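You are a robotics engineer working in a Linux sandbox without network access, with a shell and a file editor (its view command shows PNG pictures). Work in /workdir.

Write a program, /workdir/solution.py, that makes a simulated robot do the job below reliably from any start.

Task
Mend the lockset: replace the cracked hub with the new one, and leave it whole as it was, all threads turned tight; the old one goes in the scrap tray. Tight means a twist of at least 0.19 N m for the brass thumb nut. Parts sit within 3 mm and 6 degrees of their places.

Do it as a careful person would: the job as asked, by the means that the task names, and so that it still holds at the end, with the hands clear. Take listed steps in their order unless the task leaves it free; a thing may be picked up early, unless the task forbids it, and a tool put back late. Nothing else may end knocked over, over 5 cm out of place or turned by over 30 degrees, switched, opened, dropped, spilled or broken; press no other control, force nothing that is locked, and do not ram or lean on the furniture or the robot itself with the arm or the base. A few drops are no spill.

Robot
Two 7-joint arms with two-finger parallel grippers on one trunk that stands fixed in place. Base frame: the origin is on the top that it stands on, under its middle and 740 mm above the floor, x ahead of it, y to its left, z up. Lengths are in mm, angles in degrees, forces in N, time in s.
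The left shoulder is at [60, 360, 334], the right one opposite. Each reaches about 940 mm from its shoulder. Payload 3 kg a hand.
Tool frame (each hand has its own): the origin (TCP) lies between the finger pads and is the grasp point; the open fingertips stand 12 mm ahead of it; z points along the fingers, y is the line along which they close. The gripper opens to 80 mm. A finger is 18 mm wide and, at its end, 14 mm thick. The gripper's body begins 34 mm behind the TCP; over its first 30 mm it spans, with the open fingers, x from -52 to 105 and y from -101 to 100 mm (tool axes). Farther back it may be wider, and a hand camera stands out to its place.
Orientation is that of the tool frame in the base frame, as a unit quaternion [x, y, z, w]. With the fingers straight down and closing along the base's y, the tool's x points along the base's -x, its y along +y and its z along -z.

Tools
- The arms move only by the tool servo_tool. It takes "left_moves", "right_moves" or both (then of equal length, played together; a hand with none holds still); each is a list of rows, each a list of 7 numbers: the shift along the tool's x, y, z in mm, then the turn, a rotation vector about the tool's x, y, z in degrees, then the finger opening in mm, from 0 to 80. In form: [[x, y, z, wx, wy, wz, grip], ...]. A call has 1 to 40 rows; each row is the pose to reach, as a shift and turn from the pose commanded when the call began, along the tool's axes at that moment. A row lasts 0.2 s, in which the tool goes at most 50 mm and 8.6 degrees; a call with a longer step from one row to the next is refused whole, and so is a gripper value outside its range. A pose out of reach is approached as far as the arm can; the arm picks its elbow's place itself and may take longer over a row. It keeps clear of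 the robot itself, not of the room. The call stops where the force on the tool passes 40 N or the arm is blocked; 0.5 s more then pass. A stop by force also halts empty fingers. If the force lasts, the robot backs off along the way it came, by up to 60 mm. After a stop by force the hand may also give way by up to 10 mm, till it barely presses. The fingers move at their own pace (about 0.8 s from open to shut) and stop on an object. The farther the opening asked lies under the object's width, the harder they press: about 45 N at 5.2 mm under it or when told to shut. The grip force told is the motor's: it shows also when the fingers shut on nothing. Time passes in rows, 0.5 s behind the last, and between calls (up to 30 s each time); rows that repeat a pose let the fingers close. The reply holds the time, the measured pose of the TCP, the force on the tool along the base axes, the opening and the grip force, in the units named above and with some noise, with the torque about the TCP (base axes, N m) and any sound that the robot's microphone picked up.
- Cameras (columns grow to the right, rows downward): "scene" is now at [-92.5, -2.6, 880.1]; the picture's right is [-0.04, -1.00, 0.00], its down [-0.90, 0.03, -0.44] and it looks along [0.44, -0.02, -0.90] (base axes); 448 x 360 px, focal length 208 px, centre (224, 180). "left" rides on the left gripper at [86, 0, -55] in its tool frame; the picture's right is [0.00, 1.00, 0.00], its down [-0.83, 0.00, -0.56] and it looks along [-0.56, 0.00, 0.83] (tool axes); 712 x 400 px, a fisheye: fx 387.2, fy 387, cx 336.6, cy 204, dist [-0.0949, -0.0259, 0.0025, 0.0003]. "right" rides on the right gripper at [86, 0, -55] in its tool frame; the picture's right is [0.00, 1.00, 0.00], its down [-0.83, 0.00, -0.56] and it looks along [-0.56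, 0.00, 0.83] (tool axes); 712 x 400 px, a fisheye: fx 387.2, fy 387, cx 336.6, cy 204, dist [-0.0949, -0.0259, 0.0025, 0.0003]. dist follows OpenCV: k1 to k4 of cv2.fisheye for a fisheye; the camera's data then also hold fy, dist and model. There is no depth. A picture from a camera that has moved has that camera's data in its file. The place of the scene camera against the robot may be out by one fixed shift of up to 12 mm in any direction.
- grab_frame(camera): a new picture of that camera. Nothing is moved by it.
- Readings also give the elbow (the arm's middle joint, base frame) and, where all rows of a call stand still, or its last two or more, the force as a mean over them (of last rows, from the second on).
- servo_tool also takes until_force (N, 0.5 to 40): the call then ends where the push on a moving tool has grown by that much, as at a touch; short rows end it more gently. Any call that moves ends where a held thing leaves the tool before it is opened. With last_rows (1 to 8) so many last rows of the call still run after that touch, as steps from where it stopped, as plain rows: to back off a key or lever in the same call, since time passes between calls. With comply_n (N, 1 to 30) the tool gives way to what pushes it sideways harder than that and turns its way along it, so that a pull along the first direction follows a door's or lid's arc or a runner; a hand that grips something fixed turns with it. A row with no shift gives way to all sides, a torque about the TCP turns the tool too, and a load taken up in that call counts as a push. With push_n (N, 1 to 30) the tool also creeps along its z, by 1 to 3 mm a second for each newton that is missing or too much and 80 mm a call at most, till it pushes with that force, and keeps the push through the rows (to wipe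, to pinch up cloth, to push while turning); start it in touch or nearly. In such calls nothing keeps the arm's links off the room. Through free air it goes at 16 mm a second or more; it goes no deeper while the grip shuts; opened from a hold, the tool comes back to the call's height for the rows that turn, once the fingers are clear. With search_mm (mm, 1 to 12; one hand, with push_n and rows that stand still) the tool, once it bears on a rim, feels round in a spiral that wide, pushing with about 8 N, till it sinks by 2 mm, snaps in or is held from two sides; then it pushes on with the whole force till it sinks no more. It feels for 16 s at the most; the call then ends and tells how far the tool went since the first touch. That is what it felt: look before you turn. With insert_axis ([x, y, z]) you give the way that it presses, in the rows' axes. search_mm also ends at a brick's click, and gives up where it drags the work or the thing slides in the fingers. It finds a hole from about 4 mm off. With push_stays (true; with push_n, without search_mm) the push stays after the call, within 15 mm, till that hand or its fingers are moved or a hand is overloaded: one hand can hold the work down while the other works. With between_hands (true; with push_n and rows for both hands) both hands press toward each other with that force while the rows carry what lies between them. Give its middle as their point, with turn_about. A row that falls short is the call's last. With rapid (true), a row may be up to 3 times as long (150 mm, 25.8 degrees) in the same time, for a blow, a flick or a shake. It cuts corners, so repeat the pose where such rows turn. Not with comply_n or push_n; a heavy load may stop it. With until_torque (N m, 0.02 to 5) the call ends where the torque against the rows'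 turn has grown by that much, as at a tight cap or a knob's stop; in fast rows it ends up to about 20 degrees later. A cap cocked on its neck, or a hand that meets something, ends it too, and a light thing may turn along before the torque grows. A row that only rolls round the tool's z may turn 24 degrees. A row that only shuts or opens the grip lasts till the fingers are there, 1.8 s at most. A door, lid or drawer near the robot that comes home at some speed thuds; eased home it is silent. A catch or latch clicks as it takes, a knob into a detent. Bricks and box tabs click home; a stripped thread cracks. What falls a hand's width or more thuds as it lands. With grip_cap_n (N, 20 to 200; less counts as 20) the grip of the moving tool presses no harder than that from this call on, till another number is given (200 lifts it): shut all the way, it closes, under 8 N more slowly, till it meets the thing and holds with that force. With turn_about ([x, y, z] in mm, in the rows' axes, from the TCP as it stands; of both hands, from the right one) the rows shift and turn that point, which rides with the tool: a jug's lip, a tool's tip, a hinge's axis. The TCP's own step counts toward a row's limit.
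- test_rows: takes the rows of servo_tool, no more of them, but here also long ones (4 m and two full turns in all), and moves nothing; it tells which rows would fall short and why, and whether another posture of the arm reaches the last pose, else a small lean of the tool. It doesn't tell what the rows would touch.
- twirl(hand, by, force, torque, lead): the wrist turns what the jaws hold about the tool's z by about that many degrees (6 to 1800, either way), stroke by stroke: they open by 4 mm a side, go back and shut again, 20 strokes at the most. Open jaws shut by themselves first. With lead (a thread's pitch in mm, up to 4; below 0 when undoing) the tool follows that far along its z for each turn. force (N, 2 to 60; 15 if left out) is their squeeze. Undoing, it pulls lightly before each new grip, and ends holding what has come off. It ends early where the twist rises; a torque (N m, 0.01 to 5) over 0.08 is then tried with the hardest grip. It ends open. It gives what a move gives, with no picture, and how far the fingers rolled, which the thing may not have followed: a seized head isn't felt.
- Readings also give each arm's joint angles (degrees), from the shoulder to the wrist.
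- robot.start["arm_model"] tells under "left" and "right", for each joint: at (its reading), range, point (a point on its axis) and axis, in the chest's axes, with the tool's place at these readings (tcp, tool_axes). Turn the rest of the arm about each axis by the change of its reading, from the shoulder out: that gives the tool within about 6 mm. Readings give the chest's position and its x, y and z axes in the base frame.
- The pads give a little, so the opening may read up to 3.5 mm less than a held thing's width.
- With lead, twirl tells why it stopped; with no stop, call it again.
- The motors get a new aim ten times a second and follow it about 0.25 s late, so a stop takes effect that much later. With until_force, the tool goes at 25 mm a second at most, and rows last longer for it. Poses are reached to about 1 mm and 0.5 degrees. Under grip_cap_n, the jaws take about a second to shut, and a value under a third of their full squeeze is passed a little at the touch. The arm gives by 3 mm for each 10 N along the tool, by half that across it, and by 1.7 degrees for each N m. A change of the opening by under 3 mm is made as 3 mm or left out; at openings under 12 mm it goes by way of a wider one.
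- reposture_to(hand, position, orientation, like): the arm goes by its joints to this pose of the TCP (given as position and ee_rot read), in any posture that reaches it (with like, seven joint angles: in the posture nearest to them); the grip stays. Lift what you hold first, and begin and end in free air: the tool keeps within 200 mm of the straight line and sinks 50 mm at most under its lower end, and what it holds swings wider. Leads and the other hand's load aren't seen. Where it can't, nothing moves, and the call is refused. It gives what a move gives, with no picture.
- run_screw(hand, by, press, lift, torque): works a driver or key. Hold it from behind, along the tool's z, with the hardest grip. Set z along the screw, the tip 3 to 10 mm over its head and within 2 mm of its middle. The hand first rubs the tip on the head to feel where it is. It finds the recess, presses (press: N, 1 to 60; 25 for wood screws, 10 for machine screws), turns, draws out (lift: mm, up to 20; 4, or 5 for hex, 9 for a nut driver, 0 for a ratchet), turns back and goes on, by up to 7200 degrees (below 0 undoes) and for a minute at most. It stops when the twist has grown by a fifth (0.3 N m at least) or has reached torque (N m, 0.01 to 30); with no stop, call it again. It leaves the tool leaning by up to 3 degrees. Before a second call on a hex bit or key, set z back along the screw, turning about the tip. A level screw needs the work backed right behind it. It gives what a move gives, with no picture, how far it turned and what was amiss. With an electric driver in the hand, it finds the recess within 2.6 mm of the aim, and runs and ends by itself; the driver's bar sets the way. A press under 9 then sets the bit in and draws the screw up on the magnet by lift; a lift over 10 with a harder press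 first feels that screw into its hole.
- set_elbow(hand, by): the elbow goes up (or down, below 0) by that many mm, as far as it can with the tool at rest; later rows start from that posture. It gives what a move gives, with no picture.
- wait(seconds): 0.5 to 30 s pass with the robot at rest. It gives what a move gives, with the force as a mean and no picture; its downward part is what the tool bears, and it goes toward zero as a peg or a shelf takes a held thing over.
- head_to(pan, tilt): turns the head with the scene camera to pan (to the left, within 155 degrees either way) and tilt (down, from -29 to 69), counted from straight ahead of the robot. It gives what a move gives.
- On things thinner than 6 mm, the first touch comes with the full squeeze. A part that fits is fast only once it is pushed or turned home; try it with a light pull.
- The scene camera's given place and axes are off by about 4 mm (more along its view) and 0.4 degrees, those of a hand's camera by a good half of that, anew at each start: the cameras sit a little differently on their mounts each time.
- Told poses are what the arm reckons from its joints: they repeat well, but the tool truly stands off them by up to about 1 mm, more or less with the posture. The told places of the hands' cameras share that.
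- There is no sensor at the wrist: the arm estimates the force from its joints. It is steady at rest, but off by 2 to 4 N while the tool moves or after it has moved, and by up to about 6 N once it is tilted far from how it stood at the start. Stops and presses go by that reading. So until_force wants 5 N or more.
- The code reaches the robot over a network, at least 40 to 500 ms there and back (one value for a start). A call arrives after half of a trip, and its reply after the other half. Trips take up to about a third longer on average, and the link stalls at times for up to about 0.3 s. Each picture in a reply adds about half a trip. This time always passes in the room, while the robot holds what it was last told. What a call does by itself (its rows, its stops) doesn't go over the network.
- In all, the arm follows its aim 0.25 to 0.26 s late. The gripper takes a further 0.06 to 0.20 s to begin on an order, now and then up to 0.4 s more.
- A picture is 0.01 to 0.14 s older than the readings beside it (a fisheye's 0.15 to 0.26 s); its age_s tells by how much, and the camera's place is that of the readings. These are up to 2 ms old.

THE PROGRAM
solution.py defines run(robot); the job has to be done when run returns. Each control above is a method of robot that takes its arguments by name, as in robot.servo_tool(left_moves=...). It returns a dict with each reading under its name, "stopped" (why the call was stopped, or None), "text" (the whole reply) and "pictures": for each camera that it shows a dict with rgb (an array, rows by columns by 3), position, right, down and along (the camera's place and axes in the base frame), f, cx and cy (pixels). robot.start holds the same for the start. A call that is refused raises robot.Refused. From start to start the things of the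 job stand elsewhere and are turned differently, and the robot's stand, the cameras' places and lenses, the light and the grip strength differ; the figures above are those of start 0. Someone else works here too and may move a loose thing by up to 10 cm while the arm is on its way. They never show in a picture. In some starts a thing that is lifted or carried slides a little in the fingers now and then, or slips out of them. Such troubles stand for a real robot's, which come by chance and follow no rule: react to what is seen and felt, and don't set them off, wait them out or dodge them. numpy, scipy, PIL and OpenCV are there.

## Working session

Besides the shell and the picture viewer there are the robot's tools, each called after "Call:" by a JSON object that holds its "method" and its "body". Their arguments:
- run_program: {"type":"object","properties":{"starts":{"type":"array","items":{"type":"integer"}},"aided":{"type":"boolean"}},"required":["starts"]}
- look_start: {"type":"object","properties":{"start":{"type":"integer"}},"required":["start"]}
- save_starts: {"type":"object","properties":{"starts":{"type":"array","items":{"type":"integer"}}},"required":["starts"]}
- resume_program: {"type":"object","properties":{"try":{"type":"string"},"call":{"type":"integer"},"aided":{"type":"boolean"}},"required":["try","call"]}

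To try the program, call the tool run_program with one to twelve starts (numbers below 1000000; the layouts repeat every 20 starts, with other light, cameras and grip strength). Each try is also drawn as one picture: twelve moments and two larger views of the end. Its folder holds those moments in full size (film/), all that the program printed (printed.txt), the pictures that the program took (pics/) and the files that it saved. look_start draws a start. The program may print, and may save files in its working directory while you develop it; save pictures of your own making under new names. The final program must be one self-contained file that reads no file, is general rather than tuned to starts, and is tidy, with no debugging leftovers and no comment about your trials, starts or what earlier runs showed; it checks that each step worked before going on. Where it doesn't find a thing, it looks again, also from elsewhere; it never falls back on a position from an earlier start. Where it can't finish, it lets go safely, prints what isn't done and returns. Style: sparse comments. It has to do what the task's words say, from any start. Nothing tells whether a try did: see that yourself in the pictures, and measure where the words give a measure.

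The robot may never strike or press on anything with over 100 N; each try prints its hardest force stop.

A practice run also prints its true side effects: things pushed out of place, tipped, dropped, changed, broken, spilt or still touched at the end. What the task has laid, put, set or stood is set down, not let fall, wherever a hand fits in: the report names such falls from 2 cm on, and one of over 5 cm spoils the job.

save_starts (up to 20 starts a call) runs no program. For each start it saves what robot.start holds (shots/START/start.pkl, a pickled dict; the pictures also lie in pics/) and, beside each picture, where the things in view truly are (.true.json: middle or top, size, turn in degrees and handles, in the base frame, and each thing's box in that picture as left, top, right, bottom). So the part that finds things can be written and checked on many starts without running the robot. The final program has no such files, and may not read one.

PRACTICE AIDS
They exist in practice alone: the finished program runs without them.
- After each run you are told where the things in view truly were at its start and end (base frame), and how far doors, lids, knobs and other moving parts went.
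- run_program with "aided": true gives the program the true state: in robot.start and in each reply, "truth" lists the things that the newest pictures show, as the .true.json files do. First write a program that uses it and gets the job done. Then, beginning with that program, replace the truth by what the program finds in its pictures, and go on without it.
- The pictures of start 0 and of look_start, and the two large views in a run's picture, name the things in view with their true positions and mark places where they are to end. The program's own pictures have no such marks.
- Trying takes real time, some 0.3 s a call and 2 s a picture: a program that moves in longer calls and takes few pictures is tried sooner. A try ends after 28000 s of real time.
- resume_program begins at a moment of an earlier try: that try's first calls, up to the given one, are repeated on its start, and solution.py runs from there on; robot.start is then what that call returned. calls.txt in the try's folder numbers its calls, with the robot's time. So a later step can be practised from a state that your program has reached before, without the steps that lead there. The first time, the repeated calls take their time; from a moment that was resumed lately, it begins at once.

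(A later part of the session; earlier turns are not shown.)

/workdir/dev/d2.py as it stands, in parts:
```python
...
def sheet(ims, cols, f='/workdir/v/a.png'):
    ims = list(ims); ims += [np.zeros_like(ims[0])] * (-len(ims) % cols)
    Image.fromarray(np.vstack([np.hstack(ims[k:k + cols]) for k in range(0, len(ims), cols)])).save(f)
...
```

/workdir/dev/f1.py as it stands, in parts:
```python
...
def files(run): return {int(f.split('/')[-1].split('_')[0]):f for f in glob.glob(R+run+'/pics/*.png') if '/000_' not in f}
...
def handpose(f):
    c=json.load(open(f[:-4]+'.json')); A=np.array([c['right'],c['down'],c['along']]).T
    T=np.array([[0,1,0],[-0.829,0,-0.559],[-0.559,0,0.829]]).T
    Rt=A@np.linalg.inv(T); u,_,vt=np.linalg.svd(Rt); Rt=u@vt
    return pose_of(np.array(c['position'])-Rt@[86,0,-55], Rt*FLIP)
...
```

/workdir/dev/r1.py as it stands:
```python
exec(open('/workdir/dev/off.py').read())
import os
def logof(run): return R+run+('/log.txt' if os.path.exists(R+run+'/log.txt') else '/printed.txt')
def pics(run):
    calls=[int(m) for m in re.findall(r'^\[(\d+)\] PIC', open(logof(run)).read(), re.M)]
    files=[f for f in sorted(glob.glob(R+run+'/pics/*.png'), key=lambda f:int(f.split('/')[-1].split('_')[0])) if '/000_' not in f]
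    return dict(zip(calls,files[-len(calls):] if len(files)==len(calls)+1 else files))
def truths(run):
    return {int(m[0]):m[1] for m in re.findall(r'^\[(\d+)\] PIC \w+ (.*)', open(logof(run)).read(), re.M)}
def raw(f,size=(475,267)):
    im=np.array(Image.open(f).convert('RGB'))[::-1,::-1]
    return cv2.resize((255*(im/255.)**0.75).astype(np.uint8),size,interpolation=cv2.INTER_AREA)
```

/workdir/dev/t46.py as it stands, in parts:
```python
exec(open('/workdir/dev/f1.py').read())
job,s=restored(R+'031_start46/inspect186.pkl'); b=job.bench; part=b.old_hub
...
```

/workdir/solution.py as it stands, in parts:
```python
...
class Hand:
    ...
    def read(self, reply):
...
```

Call:
{"method": "run_program", "body": {"starts": [50,51,52,53,54,55,56,57,58,59]}}

```text
start 50: the program ran to its end; ended at 755 s after 407 calls; force stops 0; side effects: none; picture: runs/038_start50/film.png
truly, at the start (base frame, mm): new hub middle [360.0, -150.0, 31.0], turned -31.0 degrees; lock cover middle [325.0, 70.0, 49.0], turned -90.0 degrees; knob rose middle [325.0, 38.0, 49.0], turned -90.0 degrees; porcelain door knob middle [325.0, 38.0, 64.0], turned -90.0 degrees; brass thumb nut middle [289.0, 131.0, 50.0], turned -90.0 degrees; brass thumb nut middle [361.0, 9.0, 50.0], turned -90.0 degrees; scrap tray top [405.0, -245.0, 16.0], turned -90.0 degrees; lock leaflet middle [613.0, -13.0, 133.0], turned -91.0 degrees; filler spreader middle [831.0, -457.0, 169.0], turned 95.0 degrees; scrap tray middle [405.0, -245.0, 23.0], turned -90.0 degrees; wax tin middle [890.0, 310.0, 175.0], turned 90.0 degrees; paint brush middle [952.0, -132.0, 167.0], turned 170.0 degrees; drop cloth middle [428.0, -490.0, 25.0], its own corners [[508.0, -587.0, 7.0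], [461.0, -493.0, 1.0], [510.0, -412.0, 40.0], [346.0, -486.0, 3.0]], 16% lying open; lock case middle [325.0, 78.0, 34.0], turned -90.0 degrees
truly, at the end (base frame, mm): lock cover middle [323.0, 71.0, 48.0], turned -90.0 degrees; knob rose middle [323.0, 38.0, 49.0], turned -89.0 degrees; porcelain door knob middle [323.0, 37.0, 64.0], turned -86.0 degrees; brass thumb nut middle [288.0, 131.0, 50.0], turned -93.0 degrees; brass thumb nut middle [360.0, 8.0, 50.0], turned -118.0 degrees; cracked hub middle [405.0, -243.0, 35.0], turned -90.0 degrees; scrap tray top [405.0, -245.0, 16.0], turned -90.0 degrees; drop cloth middle [428.0, -490.0, 25.0], its own corners [[508.0, -587.0, 7.0], [461.0, -493.0, 1.0], [510.0, -412.0, 40.0], [346.0, -486.0, 3.0]], 16% lying open; small spray bottle trigger middle [840.0, 619.0, 340.0], turned to -0.0 degrees (shut 0.0, open 20.0); filler spreader middle [831.0, -457.0, 169.0], turned 95.0 degrees; small spray bottle middle [840.0, 650.0, 272.0], turned 90.0 degrees; scrap tray middle [405.0, -245.0, 23.0], turned -90.0 degrees; wax pad middle [880.0, 470.0, 175.0]
truly, parts that move: small spray bottle trigger turns from 0 (shut) to 20 (open) degrees: -0 at the start, -0 to -0 on the way, -0 at the end
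Trying again: the cover has slid in the fingers.
The lock is mended.

start 51: the program ran to its end; ended at 820 s after 437 calls; force stops 0; side effects: none; picture: runs/038_start51/film.png
truly, at the start (base frame, mm): new hub middle [357.0, -116.0, 31.0], turned 57.0 degrees; lock cover middle [375.0, 170.0, 49.0], turned -90.0 degrees; knob rose middle [375.0, 138.0, 49.0], turned -90.0 degrees; porcelain door knob middle [375.0, 138.0, 64.0], turned -90.0 degrees; brass thumb nut middle [339.0, 231.0, 50.0], turned -90.0 degrees; brass thumb nut middle [411.0, 109.0, 50.0], turned -90.0 degrees; scrap tray top [455.0, -145.0, 16.0], turned -90.0 degrees; scrap tray middle [455.0, -145.0, 23.0], turned -90.0 degrees; lock leaflet middle [655.0, 170.0, 133.0], turned -90.0 degrees; lock case middle [375.0, 178.0, 34.0], turned -90.0 degrees; lock work board middle [375.0, 170.0, 24.0], turned -90.0 degrees; wax tin middle [940.0, 410.0, 175.0], turned 90.0 degrees; drop cloth middle [478.0, -390.0, 25.0], its own corners [[558.0, -487.0, 7.0], [511.0, -393.0, 1.0], [560.0, -312.0, 40.0], [396.0, -386.0, 3.0]], 16% lying open
truly, at the end (base frame, mm): lock cover middle [377.0, 170.0, 48.0], turned -90.0 degrees; knob rose middle [376.0, 138.0, 49.0], turned -90.0 degrees; porcelain door knob middle [376.0, 138.0, 64.0], turned -89.0 degrees; brass thumb nut middle [340.0, 231.0, 50.0], turned -84.0 degrees; brass thumb nut middle [411.0, 108.0, 50.0], turned -107.0 degrees; cracked hub middle [458.0, -145.0, 35.0], turned -89.0 degrees; scrap tray top [455.0, -145.0, 16.0], turned -90.0 degrees; drop cloth middle [478.0, -390.0, 25.0], its own corners [[558.0, -487.0, 7.0], [511.0, -393.0, 1.0], [560.0, -312.0, 40.0], [396.0, -386.0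, 3.0]], 16% lying open
Trying again: the lever is not where it was.
The lock is mended.

start 52: the program ran to its end; ended at 912 s after 390 calls; force stops 0; side effects: none; picture: runs/038_start52/film.png
truly, at the start (base frame, mm): new hub middle [297.0, -13.0, 31.0], turned 9.0 degrees; lock cover middle [375.0, 120.0, 49.0], turned -90.0 degrees; knob rose middle [375.0, 88.0, 49.0], turned -90.0 degrees; porcelain door knob middle [375.0, 88.0, 64.0], turned -90.0 degrees; brass thumb nut middle [339.0, 181.0, 50.0], turned -90.0 degrees; brass thumb nut middle [411.0, 59.0, 50.0], turned -90.0 degrees; scrap tray top [455.0, -195.0, 16.0], turned -90.0 degrees; scrap tray middle [455.0, -195.0, 23.0], turned -90.0 degrees; lock leaflet middle [655.0, 120.0, 133.0], turned -90.0 degrees; lock case middle [375.0, 128.0, 34.0], turned -90.0 degrees; drop cloth middle [478.0, -440.0, 25.0], its own corners [[558.0, -537.0, 7.0], [511.0, -443.0, 1.0], [560.0, -362.0, 40.0], [396.0, -436.0, 3.0]], 16% lying open; lock work board middle [375.0, 120.0, 24.0], turned -90.0 degrees
truly, at the end (base frame, mm): lock cover middle [374.0, 120.0, 48.0], turned -91.0 degrees; knob rose middle [375.0, 88.0, 49.0], turned -90.0 degrees; porcelain door knob middle [375.0, 87.0, 64.0], turned -90.0 degrees; brass thumb nut middle [339.0, 181.0, 50.0], turned -90.0 degrees; brass thumb nut middle [410.0, 58.0, 50.0], turned -109.0 degrees; cracked hub middle [456.0, -194.0, 35.0], turned -90.0 degrees; scrap tray top [455.0, -195.0, 16.0], turned -90.0 degrees; drop cloth middle [478.0, -440.0, 25.0], its own corners [[558.0, -537.0, 7.0], [511.0, -443.0, 1.0], [560.0, -362.0, 40.0], [396.0, -436.0, 3.0]], 16% lying open; filler spreader middle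 [881.0, -407.0, 169.0], turned 95.0 degrees; scrap tray middle [455.0, -195.0, 23.0], turned -90.0 degrees
The lock is mended.

start 53: the program ran to its end; ended at 834 s after 409 calls; force stops 0; side effects: none; picture: runs/038_start53/film.png
truly, at the start (base frame, mm): new hub middle [217.0, 26.0, 31.0], turned 102.0 degrees; lock cover middle [325.0, 170.0, 49.0], turned -90.0 degrees; knob rose middle [325.0, 138.0, 49.0], turned -90.0 degrees; porcelain door knob middle [325.0, 138.0, 64.0], turned -90.0 degrees; brass thumb nut middle [289.0, 231.0, 50.0], turned -90.0 degrees; brass thumb nut middle [361.0, 109.0, 50.0], turned -90.0 degrees; scrap tray top [405.0, -145.0, 16.0], turned -90.0 degrees; lock leaflet middle [605.0, 170.0, 133.0], turned -90.0 degrees; scrap tray middle [405.0, -145.0, 23.0], turned -90.0 degrees; lock case middle [325.0, 178.0, 34.0], turned -90.0 degrees; lock work board middle [325.0, 170.0, 24.0], turned -90.0 degrees; paint brush middle [952.0, -32.0, 167.0], turned 170.0 degrees
truly, at the end (base frame, mm): lock cover middle [325.0, 170.0, 48.0], turned -90.0 degrees; knob rose middle [325.0, 138.0, 49.0], turned -91.0 degrees; porcelain door knob middle [324.0, 137.0, 64.0], turned -89.0 degrees; brass thumb nut middle [289.0, 231.0, 50.0], turned -93.0 degrees; brass thumb nut middle [361.0, 109.0, 50.0], turned -97.0 degrees; cracked hub middle [405.0, -145.0, 35.0], turned -90.0 degrees; scrap tray top [405.0, -145.0, 16.0], turned -90.0 degrees; drop cloth middle [428.0, -390.0, 25.0], its own corners [[508.0, -487.0, 7.0], [461.0, -393.0, 1.0], [510.0, -312.0, 40.0], [346.0, -386.0, 3.0]], 16% lying open; filler spreader middle [831.0, -357.0, 169.0], turned 95.0 degrees; lock leaflet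 middle [605.0, 170.0, 133.0], turned -90.0 degrees; wax pad middle [880.0, 570.0, 175.0]; small spray bottle middle [840.0, 750.0, 272.0], turned 90.0 degrees; wax tin middle [890.0, 410.0, 175.0], turned 90.0 degrees
Trying again: the nut slipped out of the fingers.
The lock is mended.

start 54: the program ran to its end; ended at 823 s after 402 calls; force stops 0; side effects: none; picture: runs/038_start54/film.png
truly, at the start (base frame, mm): new hub middle [390.0, -91.0, 31.0], turned 124.0 degrees; lock cover middle [325.0, 120.0, 49.0], turned -90.0 degrees; knob rose middle [325.0, 88.0, 49.0], turned -90.0 degrees; porcelain door knob middle [325.0, 88.0, 64.0], turned -90.0 degrees; brass thumb nut middle [289.0, 181.0, 50.0], turned -90.0 degrees; brass thumb nut middle [361.0, 59.0, 50.0], turned -90.0 degrees; scrap tray top [405.0, -195.0, 16.0], turned -90.0 degrees; lock leaflet middle [605.0, 120.0, 133.0], turned -90.0 degrees; lock case middle [325.0, 128.0, 34.0], turned -90.0 degrees; lock work board middle [325.0, 120.0, 24.0], turned -90.0 degrees; paint brush middle [952.0, -82.0, 167.0], turned 170.0 degrees; filler spreader middle [831.0, -407.0, 169.0], turned 95.0 degrees; scrap tray middle [405.0, -195.0, 23.0], turned -90.0 degrees; wax tin middle [890.0, 360.0, 175.0], turned 90.0 degrees
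truly, at the end (base frame, mm): lock cover middle [326.0, 119.0, 48.0], turned -90.0 degrees; knob rose middle [326.0, 88.0, 49.0], turned -91.0 degrees; porcelain door knob middle [325.0, 87.0, 64.0], turned -94.0 degrees; brass thumb nut middle [290.0, 180.0, 50.0], turned -97.0 degrees; brass thumb nut middle [362.0, 58.0, 50.0], turned -103.0 degrees; cracked hub middle [406.0, -197.0, 35.0], turned -89.0 degrees; scrap tray top [405.0, -195.0, 16.0], turned -90.0 degrees; drop cloth middle [428.0, -440.0, 25.0], its own corners [[508.0, -537.0, 7.0], [461.0, -443.0, 1.0], [510.0, -362.0, 40.0], [346.0, -436.0, 3.0]], 16% lying open; filler spreader middle [831.0, -407.0, 169.0], turned 95.0 degrees; small spray bottle middle [840.0, 700.0, 272.0], turned 90.0 degrees; wax pad middle [880.0, 520.0, 175.0]; scrap tray middle [405.0, -195.0, 23.0], turned -90.0 degrees
Trying again: the knob slipped out of the fingers.
The lock is mended.

start 55: the program ran to its end; ended at 822 s after 388 calls; force stops 0; side effects: none; picture: runs/038_start55/film.png
truly, at the start (base frame, mm): new hub middle [334.0, 1.0, 31.0], turned 47.0 degrees; lock cover middle [375.0, 170.0, 49.0], turned -90.0 degrees; knob rose middle [375.0, 138.0, 49.0], turned -90.0 degrees; porcelain door knob middle [375.0, 138.0, 64.0], turned -90.0 degrees; brass thumb nut middle [339.0, 231.0, 50.0], turned -90.0 degrees; brass thumb nut middle [411.0, 109.0, 50.0], turned -90.0 degrees; scrap tray top [455.0, -145.0, 16.0], turned -90.0 degrees; scrap tray middle [455.0, -145.0, 23.0], turned -90.0 degrees; lock case middle [375.0, 178.0, 34.0], turned -90.0 degrees; lock work board middle [375.0, 170.0, 24.0], turned -90.0 degrees; lock leaflet middle [664.0,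 148.0, 133.0], turned -90.0 degrees
truly, at the end (base frame, mm): lock cover middle [377.0, 170.0, 48.0], turned -90.0 degrees; knob rose middle [377.0, 137.0, 49.0], turned -90.0 degrees; porcelain door knob middle [376.0, 137.0, 64.0], turned -89.0 degrees; brass thumb nut middle [340.0, 230.0, 50.0], turned -86.0 degrees; brass thumb nut middle [412.0, 108.0, 50.0], turned -121.0 degrees; cracked hub middle [456.0, -146.0, 35.0], turned -90.0 degrees; scrap tray top [456.0, -145.0, 16.0], turned -90.0 degrees; drop cloth middle [478.0, -390.0, 25.0], its own corners [[558.0, -487.0, 7.0], [511.0, -393.0, 1.0], [560.0, -312.0, 40.0], [396.0, -386.0, 3.0]], 16% lying open
The lock is mended.

start 56: the program ran to its end; ended at 1127 s after 494 calls; force stops 0; side effects: none; picture: runs/038_start56/film.png
truly, at the start (base frame, mm): new hub middle [284.0, 3.0, 31.0], turned -95.0 degrees; lock cover middle [325.0, 120.0, 49.0], turned -90.0 degrees; knob rose middle [325.0, 88.0, 49.0], turned -90.0 degrees; porcelain door knob middle [325.0, 88.0, 64.0], turned -90.0 degrees; brass thumb nut middle [289.0, 181.0, 50.0], turned -90.0 degrees; brass thumb nut middle [361.0, 59.0, 50.0], turned -90.0 degrees; scrap tray top [363.0, -144.0, 16.0], turned 106.0 degrees; lock leaflet middle [613.0, 80.0, 133.0], turned -90.0 degrees; scrap tray middle [363.0, -144.0, 23.0], turned 106.0 degrees; wax tin middle [890.0, 360.0, 175.0], turned 90.0 degrees; wax pad middle [880.0, 520.0, 175.0]
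truly, at the end (base frame, mm): lock cover middle [327.0, 122.0, 48.0], turned -90.0 degrees; knob rose middle [326.0, 89.0, 49.0], turned -90.0 degrees; porcelain door knob middle [325.0, 90.0, 64.0], turned -88.0 degrees; brass thumb nut middle [290.0, 182.0, 50.0], turned -154.0 degrees; brass thumb nut middle [362.0, 60.0, 50.0], turned -122.0 degrees; cracked hub middle [364.0, -143.0, 35.0], turned -90.0 degrees; scrap tray top [364.0, -143.0, 16.0], turned 106.0 degrees; drop cloth middle [428.0, -440.0, 25.0], its own corners [[508.0, -537.0, 7.0], [461.0, -443.0, 1.0], [510.0, -362.0, 40.0], [346.0, -436.0, 3.0]], 16% lying open; filler spreader middle [831.0, -407.0, 169.0], turned 95.0 degrees; small spray bottle middle [840.0, 700.0, 272.0], turned 90.0 degrees; wax pad middle [880.0, 520.0, 175.0]
Trying again: the nut slipped out of the fingers.
Trying again: the nut slipped out of the fingers.
Trying again: the rose is not where it was.
Trying again: the knob slipped out of the fingers.
The lock is mended.

start 57: the program ran to its end; ended at 698 s after 389 calls; force stops 0; side effects: none; picture: runs/038_start57/film.png
truly, at the start (base frame, mm): new hub middle [292.0, 6.0, 31.0], turned -118.0 degrees; lock cover middle [375.0, 120.0, 49.0], turned -90.0 degrees; knob rose middle [375.0, 88.0, 49.0], turned -90.0 degrees; porcelain door knob middle [375.0, 88.0, 64.0], turned -90.0 degrees; brass thumb nut middle [339.0, 181.0, 50.0], turned -90.0 degrees; brass thumb nut middle [411.0, 59.0, 50.0], turned -90.0 degrees; scrap tray top [350.0, -123.0, 16.0], turned -30.0 degrees; lock leaflet middle [658.0, 88.0, 133.0], turned -90.0 degrees; lock case middle [375.0, 128.0, 34.0], turned -90.0 degrees; lock work board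 middle [375.0, 120.0, 24.0], turned -90.0 degrees; paint brush middle [1002.0, -82.0, 167.0], turned 170.0 degrees; scrap tray middle [350.0, -123.0, 23.0], turned -30.0 degrees; filler spreader middle [881.0, -407.0, 169.0], turned 95.0 degrees
truly, at the end (base frame, mm): lock cover middle [376.0, 120.0, 48.0], turned -90.0 degrees; knob rose middle [376.0, 88.0, 49.0], turned -90.0 degrees; porcelain door knob middle [376.0, 88.0, 64.0], turned -89.0 degrees; brass thumb nut middle [339.0, 180.0, 50.0], turned -80.0 degrees; brass thumb nut middle [412.0, 58.0, 50.0], turned -92.0 degrees; cracked hub middle [350.0, -124.0, 35.0], turned -90.0 degrees; scrap tray top [350.0, -123.0, 16.0], turned -30.0 degrees; drop cloth middle [478.0, -440.0, 25.0], its own corners [[558.0, -537.0, 7.0], [511.0, -443.0, 1.0], [560.0, -362.0, 40.0], [396.0, -436.0, 3.0]], 16% lying open; filler spreader middle [881.0, -407.0, 169.0], turned 95.0 degrees
The lock is mended.

start 58: the program ran to its end; ended at 737 s after 386 calls; force stops 0; side effects: none; picture: runs/038_start58/film.png
truly, at the start (base frame, mm): new hub middle [338.0, -62.0, 31.0], turned 71.0 degrees; lock cover middle [375.0, 120.0, 49.0], turned -90.0 degrees; knob rose middle [375.0, 88.0, 49.0], turned -90.0 degrees; porcelain door knob middle [375.0, 88.0, 64.0], turned -90.0 degrees; brass thumb nut middle [339.0, 181.0, 50.0], turned -90.0 degrees; brass thumb nut middle [411.0, 59.0, 50.0], turned -90.0 degrees; scrap tray top [458.0, -92.0, 16.0], turned -142.0 degrees; scrap tray middle [458.0, -92.0, 23.0], turned -142.0 degrees; lock leaflet middle [658.0, 112.0, 133.0], turned -91.0 degrees; paint brush middle [1002.0, -82.0, 167.0], turned 170.0 degrees; filler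 spreader middle [881.0, -407.0, 169.0], turned 95.0 degrees; lock case middle [375.0, 128.0, 34.0], turned -90.0 degrees; drop cloth middle [478.0, -440.0, 25.0], its own corners [[558.0, -537.0, 7.0], [511.0, -443.0, 1.0], [560.0, -362.0, 40.0], [396.0, -436.0, 3.0]], 16% lying open; lock work board middle [375.0, 120.0, 24.0], turned -90.0 degrees
truly, at the end (base frame, mm): lock cover middle [375.0, 122.0, 48.0], turned -90.0 degrees; knob rose middle [374.0, 89.0, 49.0], turned -133.0 degrees; porcelain door knob middle [375.0, 89.0, 64.0], turned -90.0 degrees; brass thumb nut middle [338.0, 181.0, 50.0], turned -82.0 degrees; brass thumb nut middle [411.0, 60.0, 50.0], turned -97.0 degrees; cracked hub middle [459.0, -92.0, 35.0], turned -90.0 degrees; scrap tray top [458.0, -92.0, 16.0], turned -142.0 degrees; drop cloth middle [478.0, -440.0, 25.0], its own corners [[558.0, -537.0, 7.0], [511.0, -443.0, 1.0], [560.0, -362.0, 40.0], [396.0, -436.0, 3.0]], 16% lying open; filler spreader middle [881.0, -407.0, 169.0], turned 95.0 degrees
The lock is mended.

start 59: the program ran to its end; ended at 1161 s after 436 calls; force stops 0; side effects: none; picture: runs/038_start59/film.png
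truly, at the start (base frame, mm): new hub middle [342.0, -9.0, 31.0], turned -3.0 degrees; lock cover middle [375.0, 120.0, 49.0], turned -90.0 degrees; knob rose middle [375.0, 88.0, 49.0], turned -90.0 degrees; porcelain door knob middle [375.0, 88.0, 64.0], turned -90.0 degrees; brass thumb nut middle [339.0, 181.0, 50.0], turned -90.0 degrees; brass thumb nut middle [411.0, 59.0, 50.0], turned -90.0 degrees; scrap tray top [426.0, -149.0, 16.0], turned -137.0 degrees; lock leaflet middle [655.0, 120.0, 133.0], turned -90.0 degrees; scrap tray middle [426.0, -149.0, 23.0], turned -137.0 degrees; lock case middle [375.0, 128.0, 34.0], turned -90.0 degrees; wax tin middle [940.0, 360.0, 175.0], turned 90.0 degrees; lock work board middle [375.0, 120.0, 24.0], turned -90.0 degrees; wax pad middle [930.0, 520.0, 175.0]
truly, at the end (base frame, mm): lock cover middle [374.0, 121.0, 48.0], turned -90.0 degrees; knob rose middle [376.0, 88.0, 49.0], turned -90.0 degrees; porcelain door knob middle [376.0, 88.0, 64.0], turned -92.0 degrees; brass thumb nut middle [338.0, 181.0, 50.0], turned -169.0 degrees; brass thumb nut middle [411.0, 59.0, 50.0], turned -114.0 degrees; cracked hub middle [425.0, -149.0, 35.0], turned -90.0 degrees; scrap tray top [426.0, -148.0, 16.0], turned -137.0 degrees; drop cloth middle [478.0, -440.0, 25.0], its own corners [[558.0, -537.0, 7.0], [511.0, -443.0, 1.0], [560.0, -362.0, 40.0], [396.0, -436.0, 3.0]], 16% lying open; filler spreader middle [881.0, -407.0, 169.0], turned 95.0 degrees
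Trying again: the nut slipped out of the fingers.
Trying again: the nut has not come off its stud.
Trying again: the lever slipped out of the fingers.
The lock is mended.
```

```bash
cd /workdir; cmp solution.py runs/038_start59/solution.py && echo same; grep -h "twirl.*'torque'" runs/030_start3[2-6]/log.txt | sed -E 's/ j \[[^]]*\]//' | cut -c1-260 | head -6
```

```text
same
[281] 576s r twirl  {'force': 30, 'by': 900, 'torque': 0.28, 'lead': 0.8} [411.1  58.4  57.8  17.2  -0.1   0.3] F [0.2, -0.6, -1.1] w 37.7 0.0 the twist at the wrist rose to the torque asked for 
[328] 713s r twirl  {'force': 30, 'by': 900, 'torque': 0.28, 'lead': 0.8} [340.  180.2  57.7 110.    0.6   0.1] F [0.3, 0.7, 0.8] w 37.7 0.0 the twist at the wrist rose to the torque asked for 
[286] 652s r twirl  {'force': 30, 'by': 900, 'torque': 0.28, 'lead': 0.8} [361.2 110.   57.6  52.5   0.1   0.1] F [-0.9, 0.4, 0.8] w 37.7 0.1 the twist at the wrist rose to the torque asked for 
[338] 786s r twirl  {'force': 30, 'by': 900, 'torque': 0.28, 'lead': 0.8} [289.3 232.6  57.8  56.6  -0.3   0.6] F [0.0, -2.9, -0.2] w 37.9 0.0 the twist at the wrist rose to the torque asked for 
[283] 634s r twirl  {'force': 30, 'by': 900, 'torque': 0.28, 'lead': 0.8} [360.2  59.8  56.9  11.7   0.   -0.5] F [-0.2, 0.8, 0.5] w 37.8 0.0 the twist at the wrist rose to the torque asked for 
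[335] 759s r twirl  {'force': 30, 'by': 900, 'torque': 0.28, 'lead': 0.8} [287.2 181.2  57.6  42.6   0.1   0.1] F [-0.5, -0.1, 3.1] w 37.8 0.0 the twist at the wrist rose to the torque asked for 
```

View /workdir/runs/038_start56/film.png

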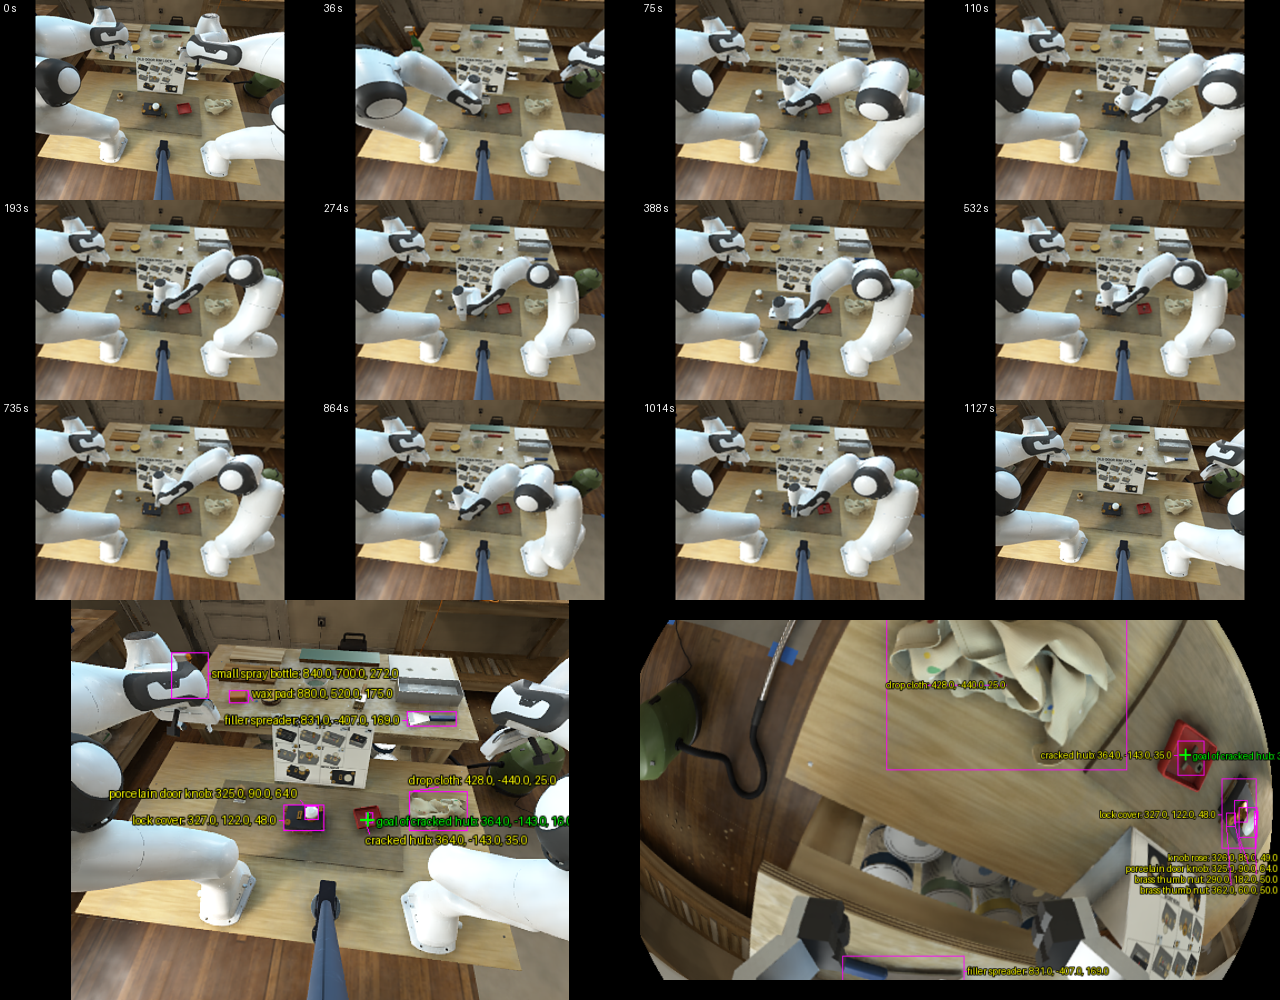

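```bash
cd /workdir; cat > dev/fin.py <<'E'
exec(open('/workdir/dev/f1.py').read())
locks={50:(325,70),51:(375,170),52:(375,120),53:(325,170),54:(325,120),55:(375,170),56:(325,120),57:(375,120),58:(375,120),59:(375,120)}
ims=[]
for s,(x,y) in locks.items():
    F=files(f'038_start{s}')
    ks=[k for k in sorted(F) if 'right' in F[k] and np.abs(handpose(F[k])[:4]-[x,y-15,125,90]).max()<6]
    im=np.ascontiguousarray(raw(F[ks[-1]],(712,400))[40:380,200:540]); cv2.putText(im,f'{s} #{ks[-1]}',(4,18),0,0.6,(0,255,0),2); ims.append(im)
sheet(ims,5)
E
python dev/fin.py; cmp solution.py runs/038_start59/solution.py && echo same
```

```text
same
```

View /workdir/v/a.png

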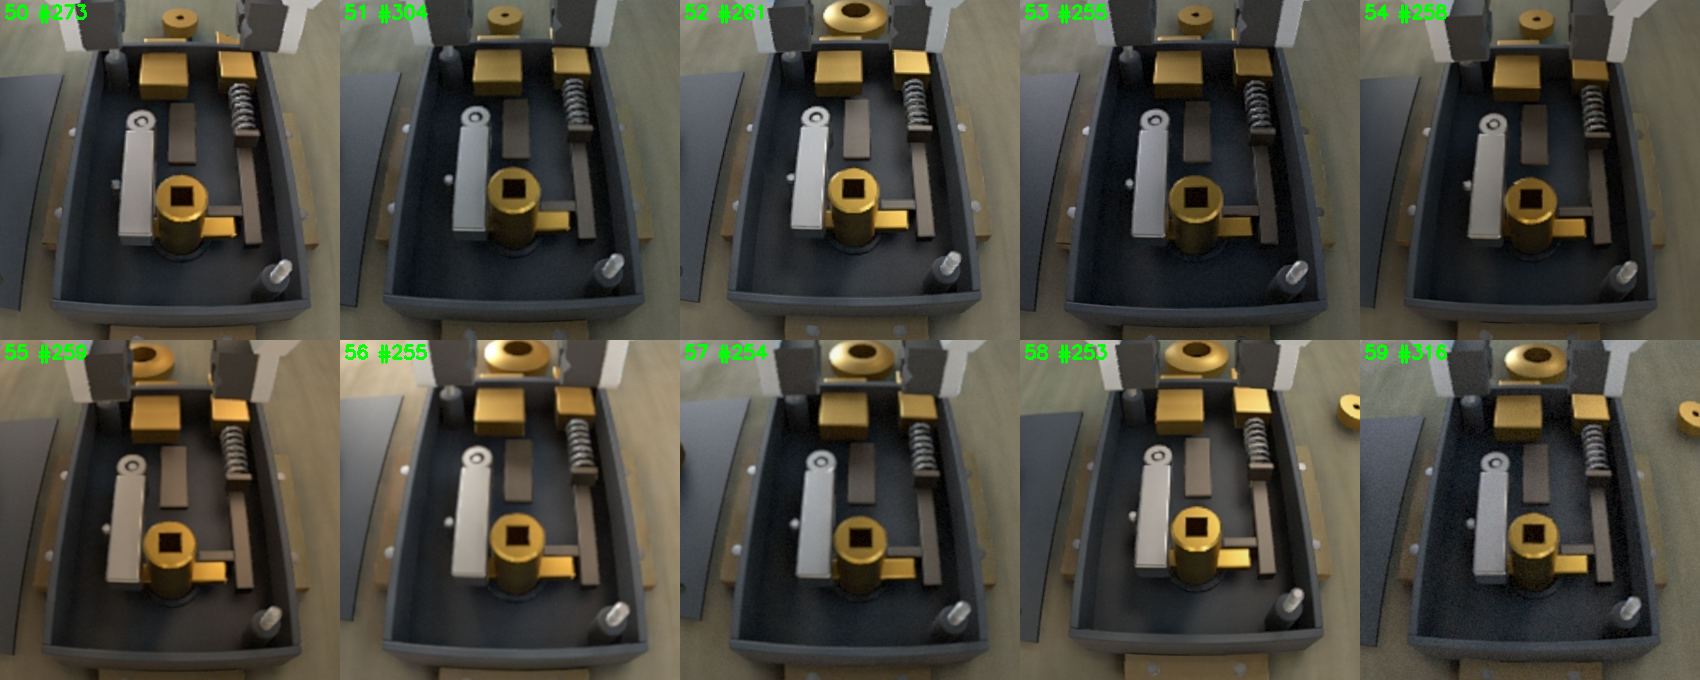

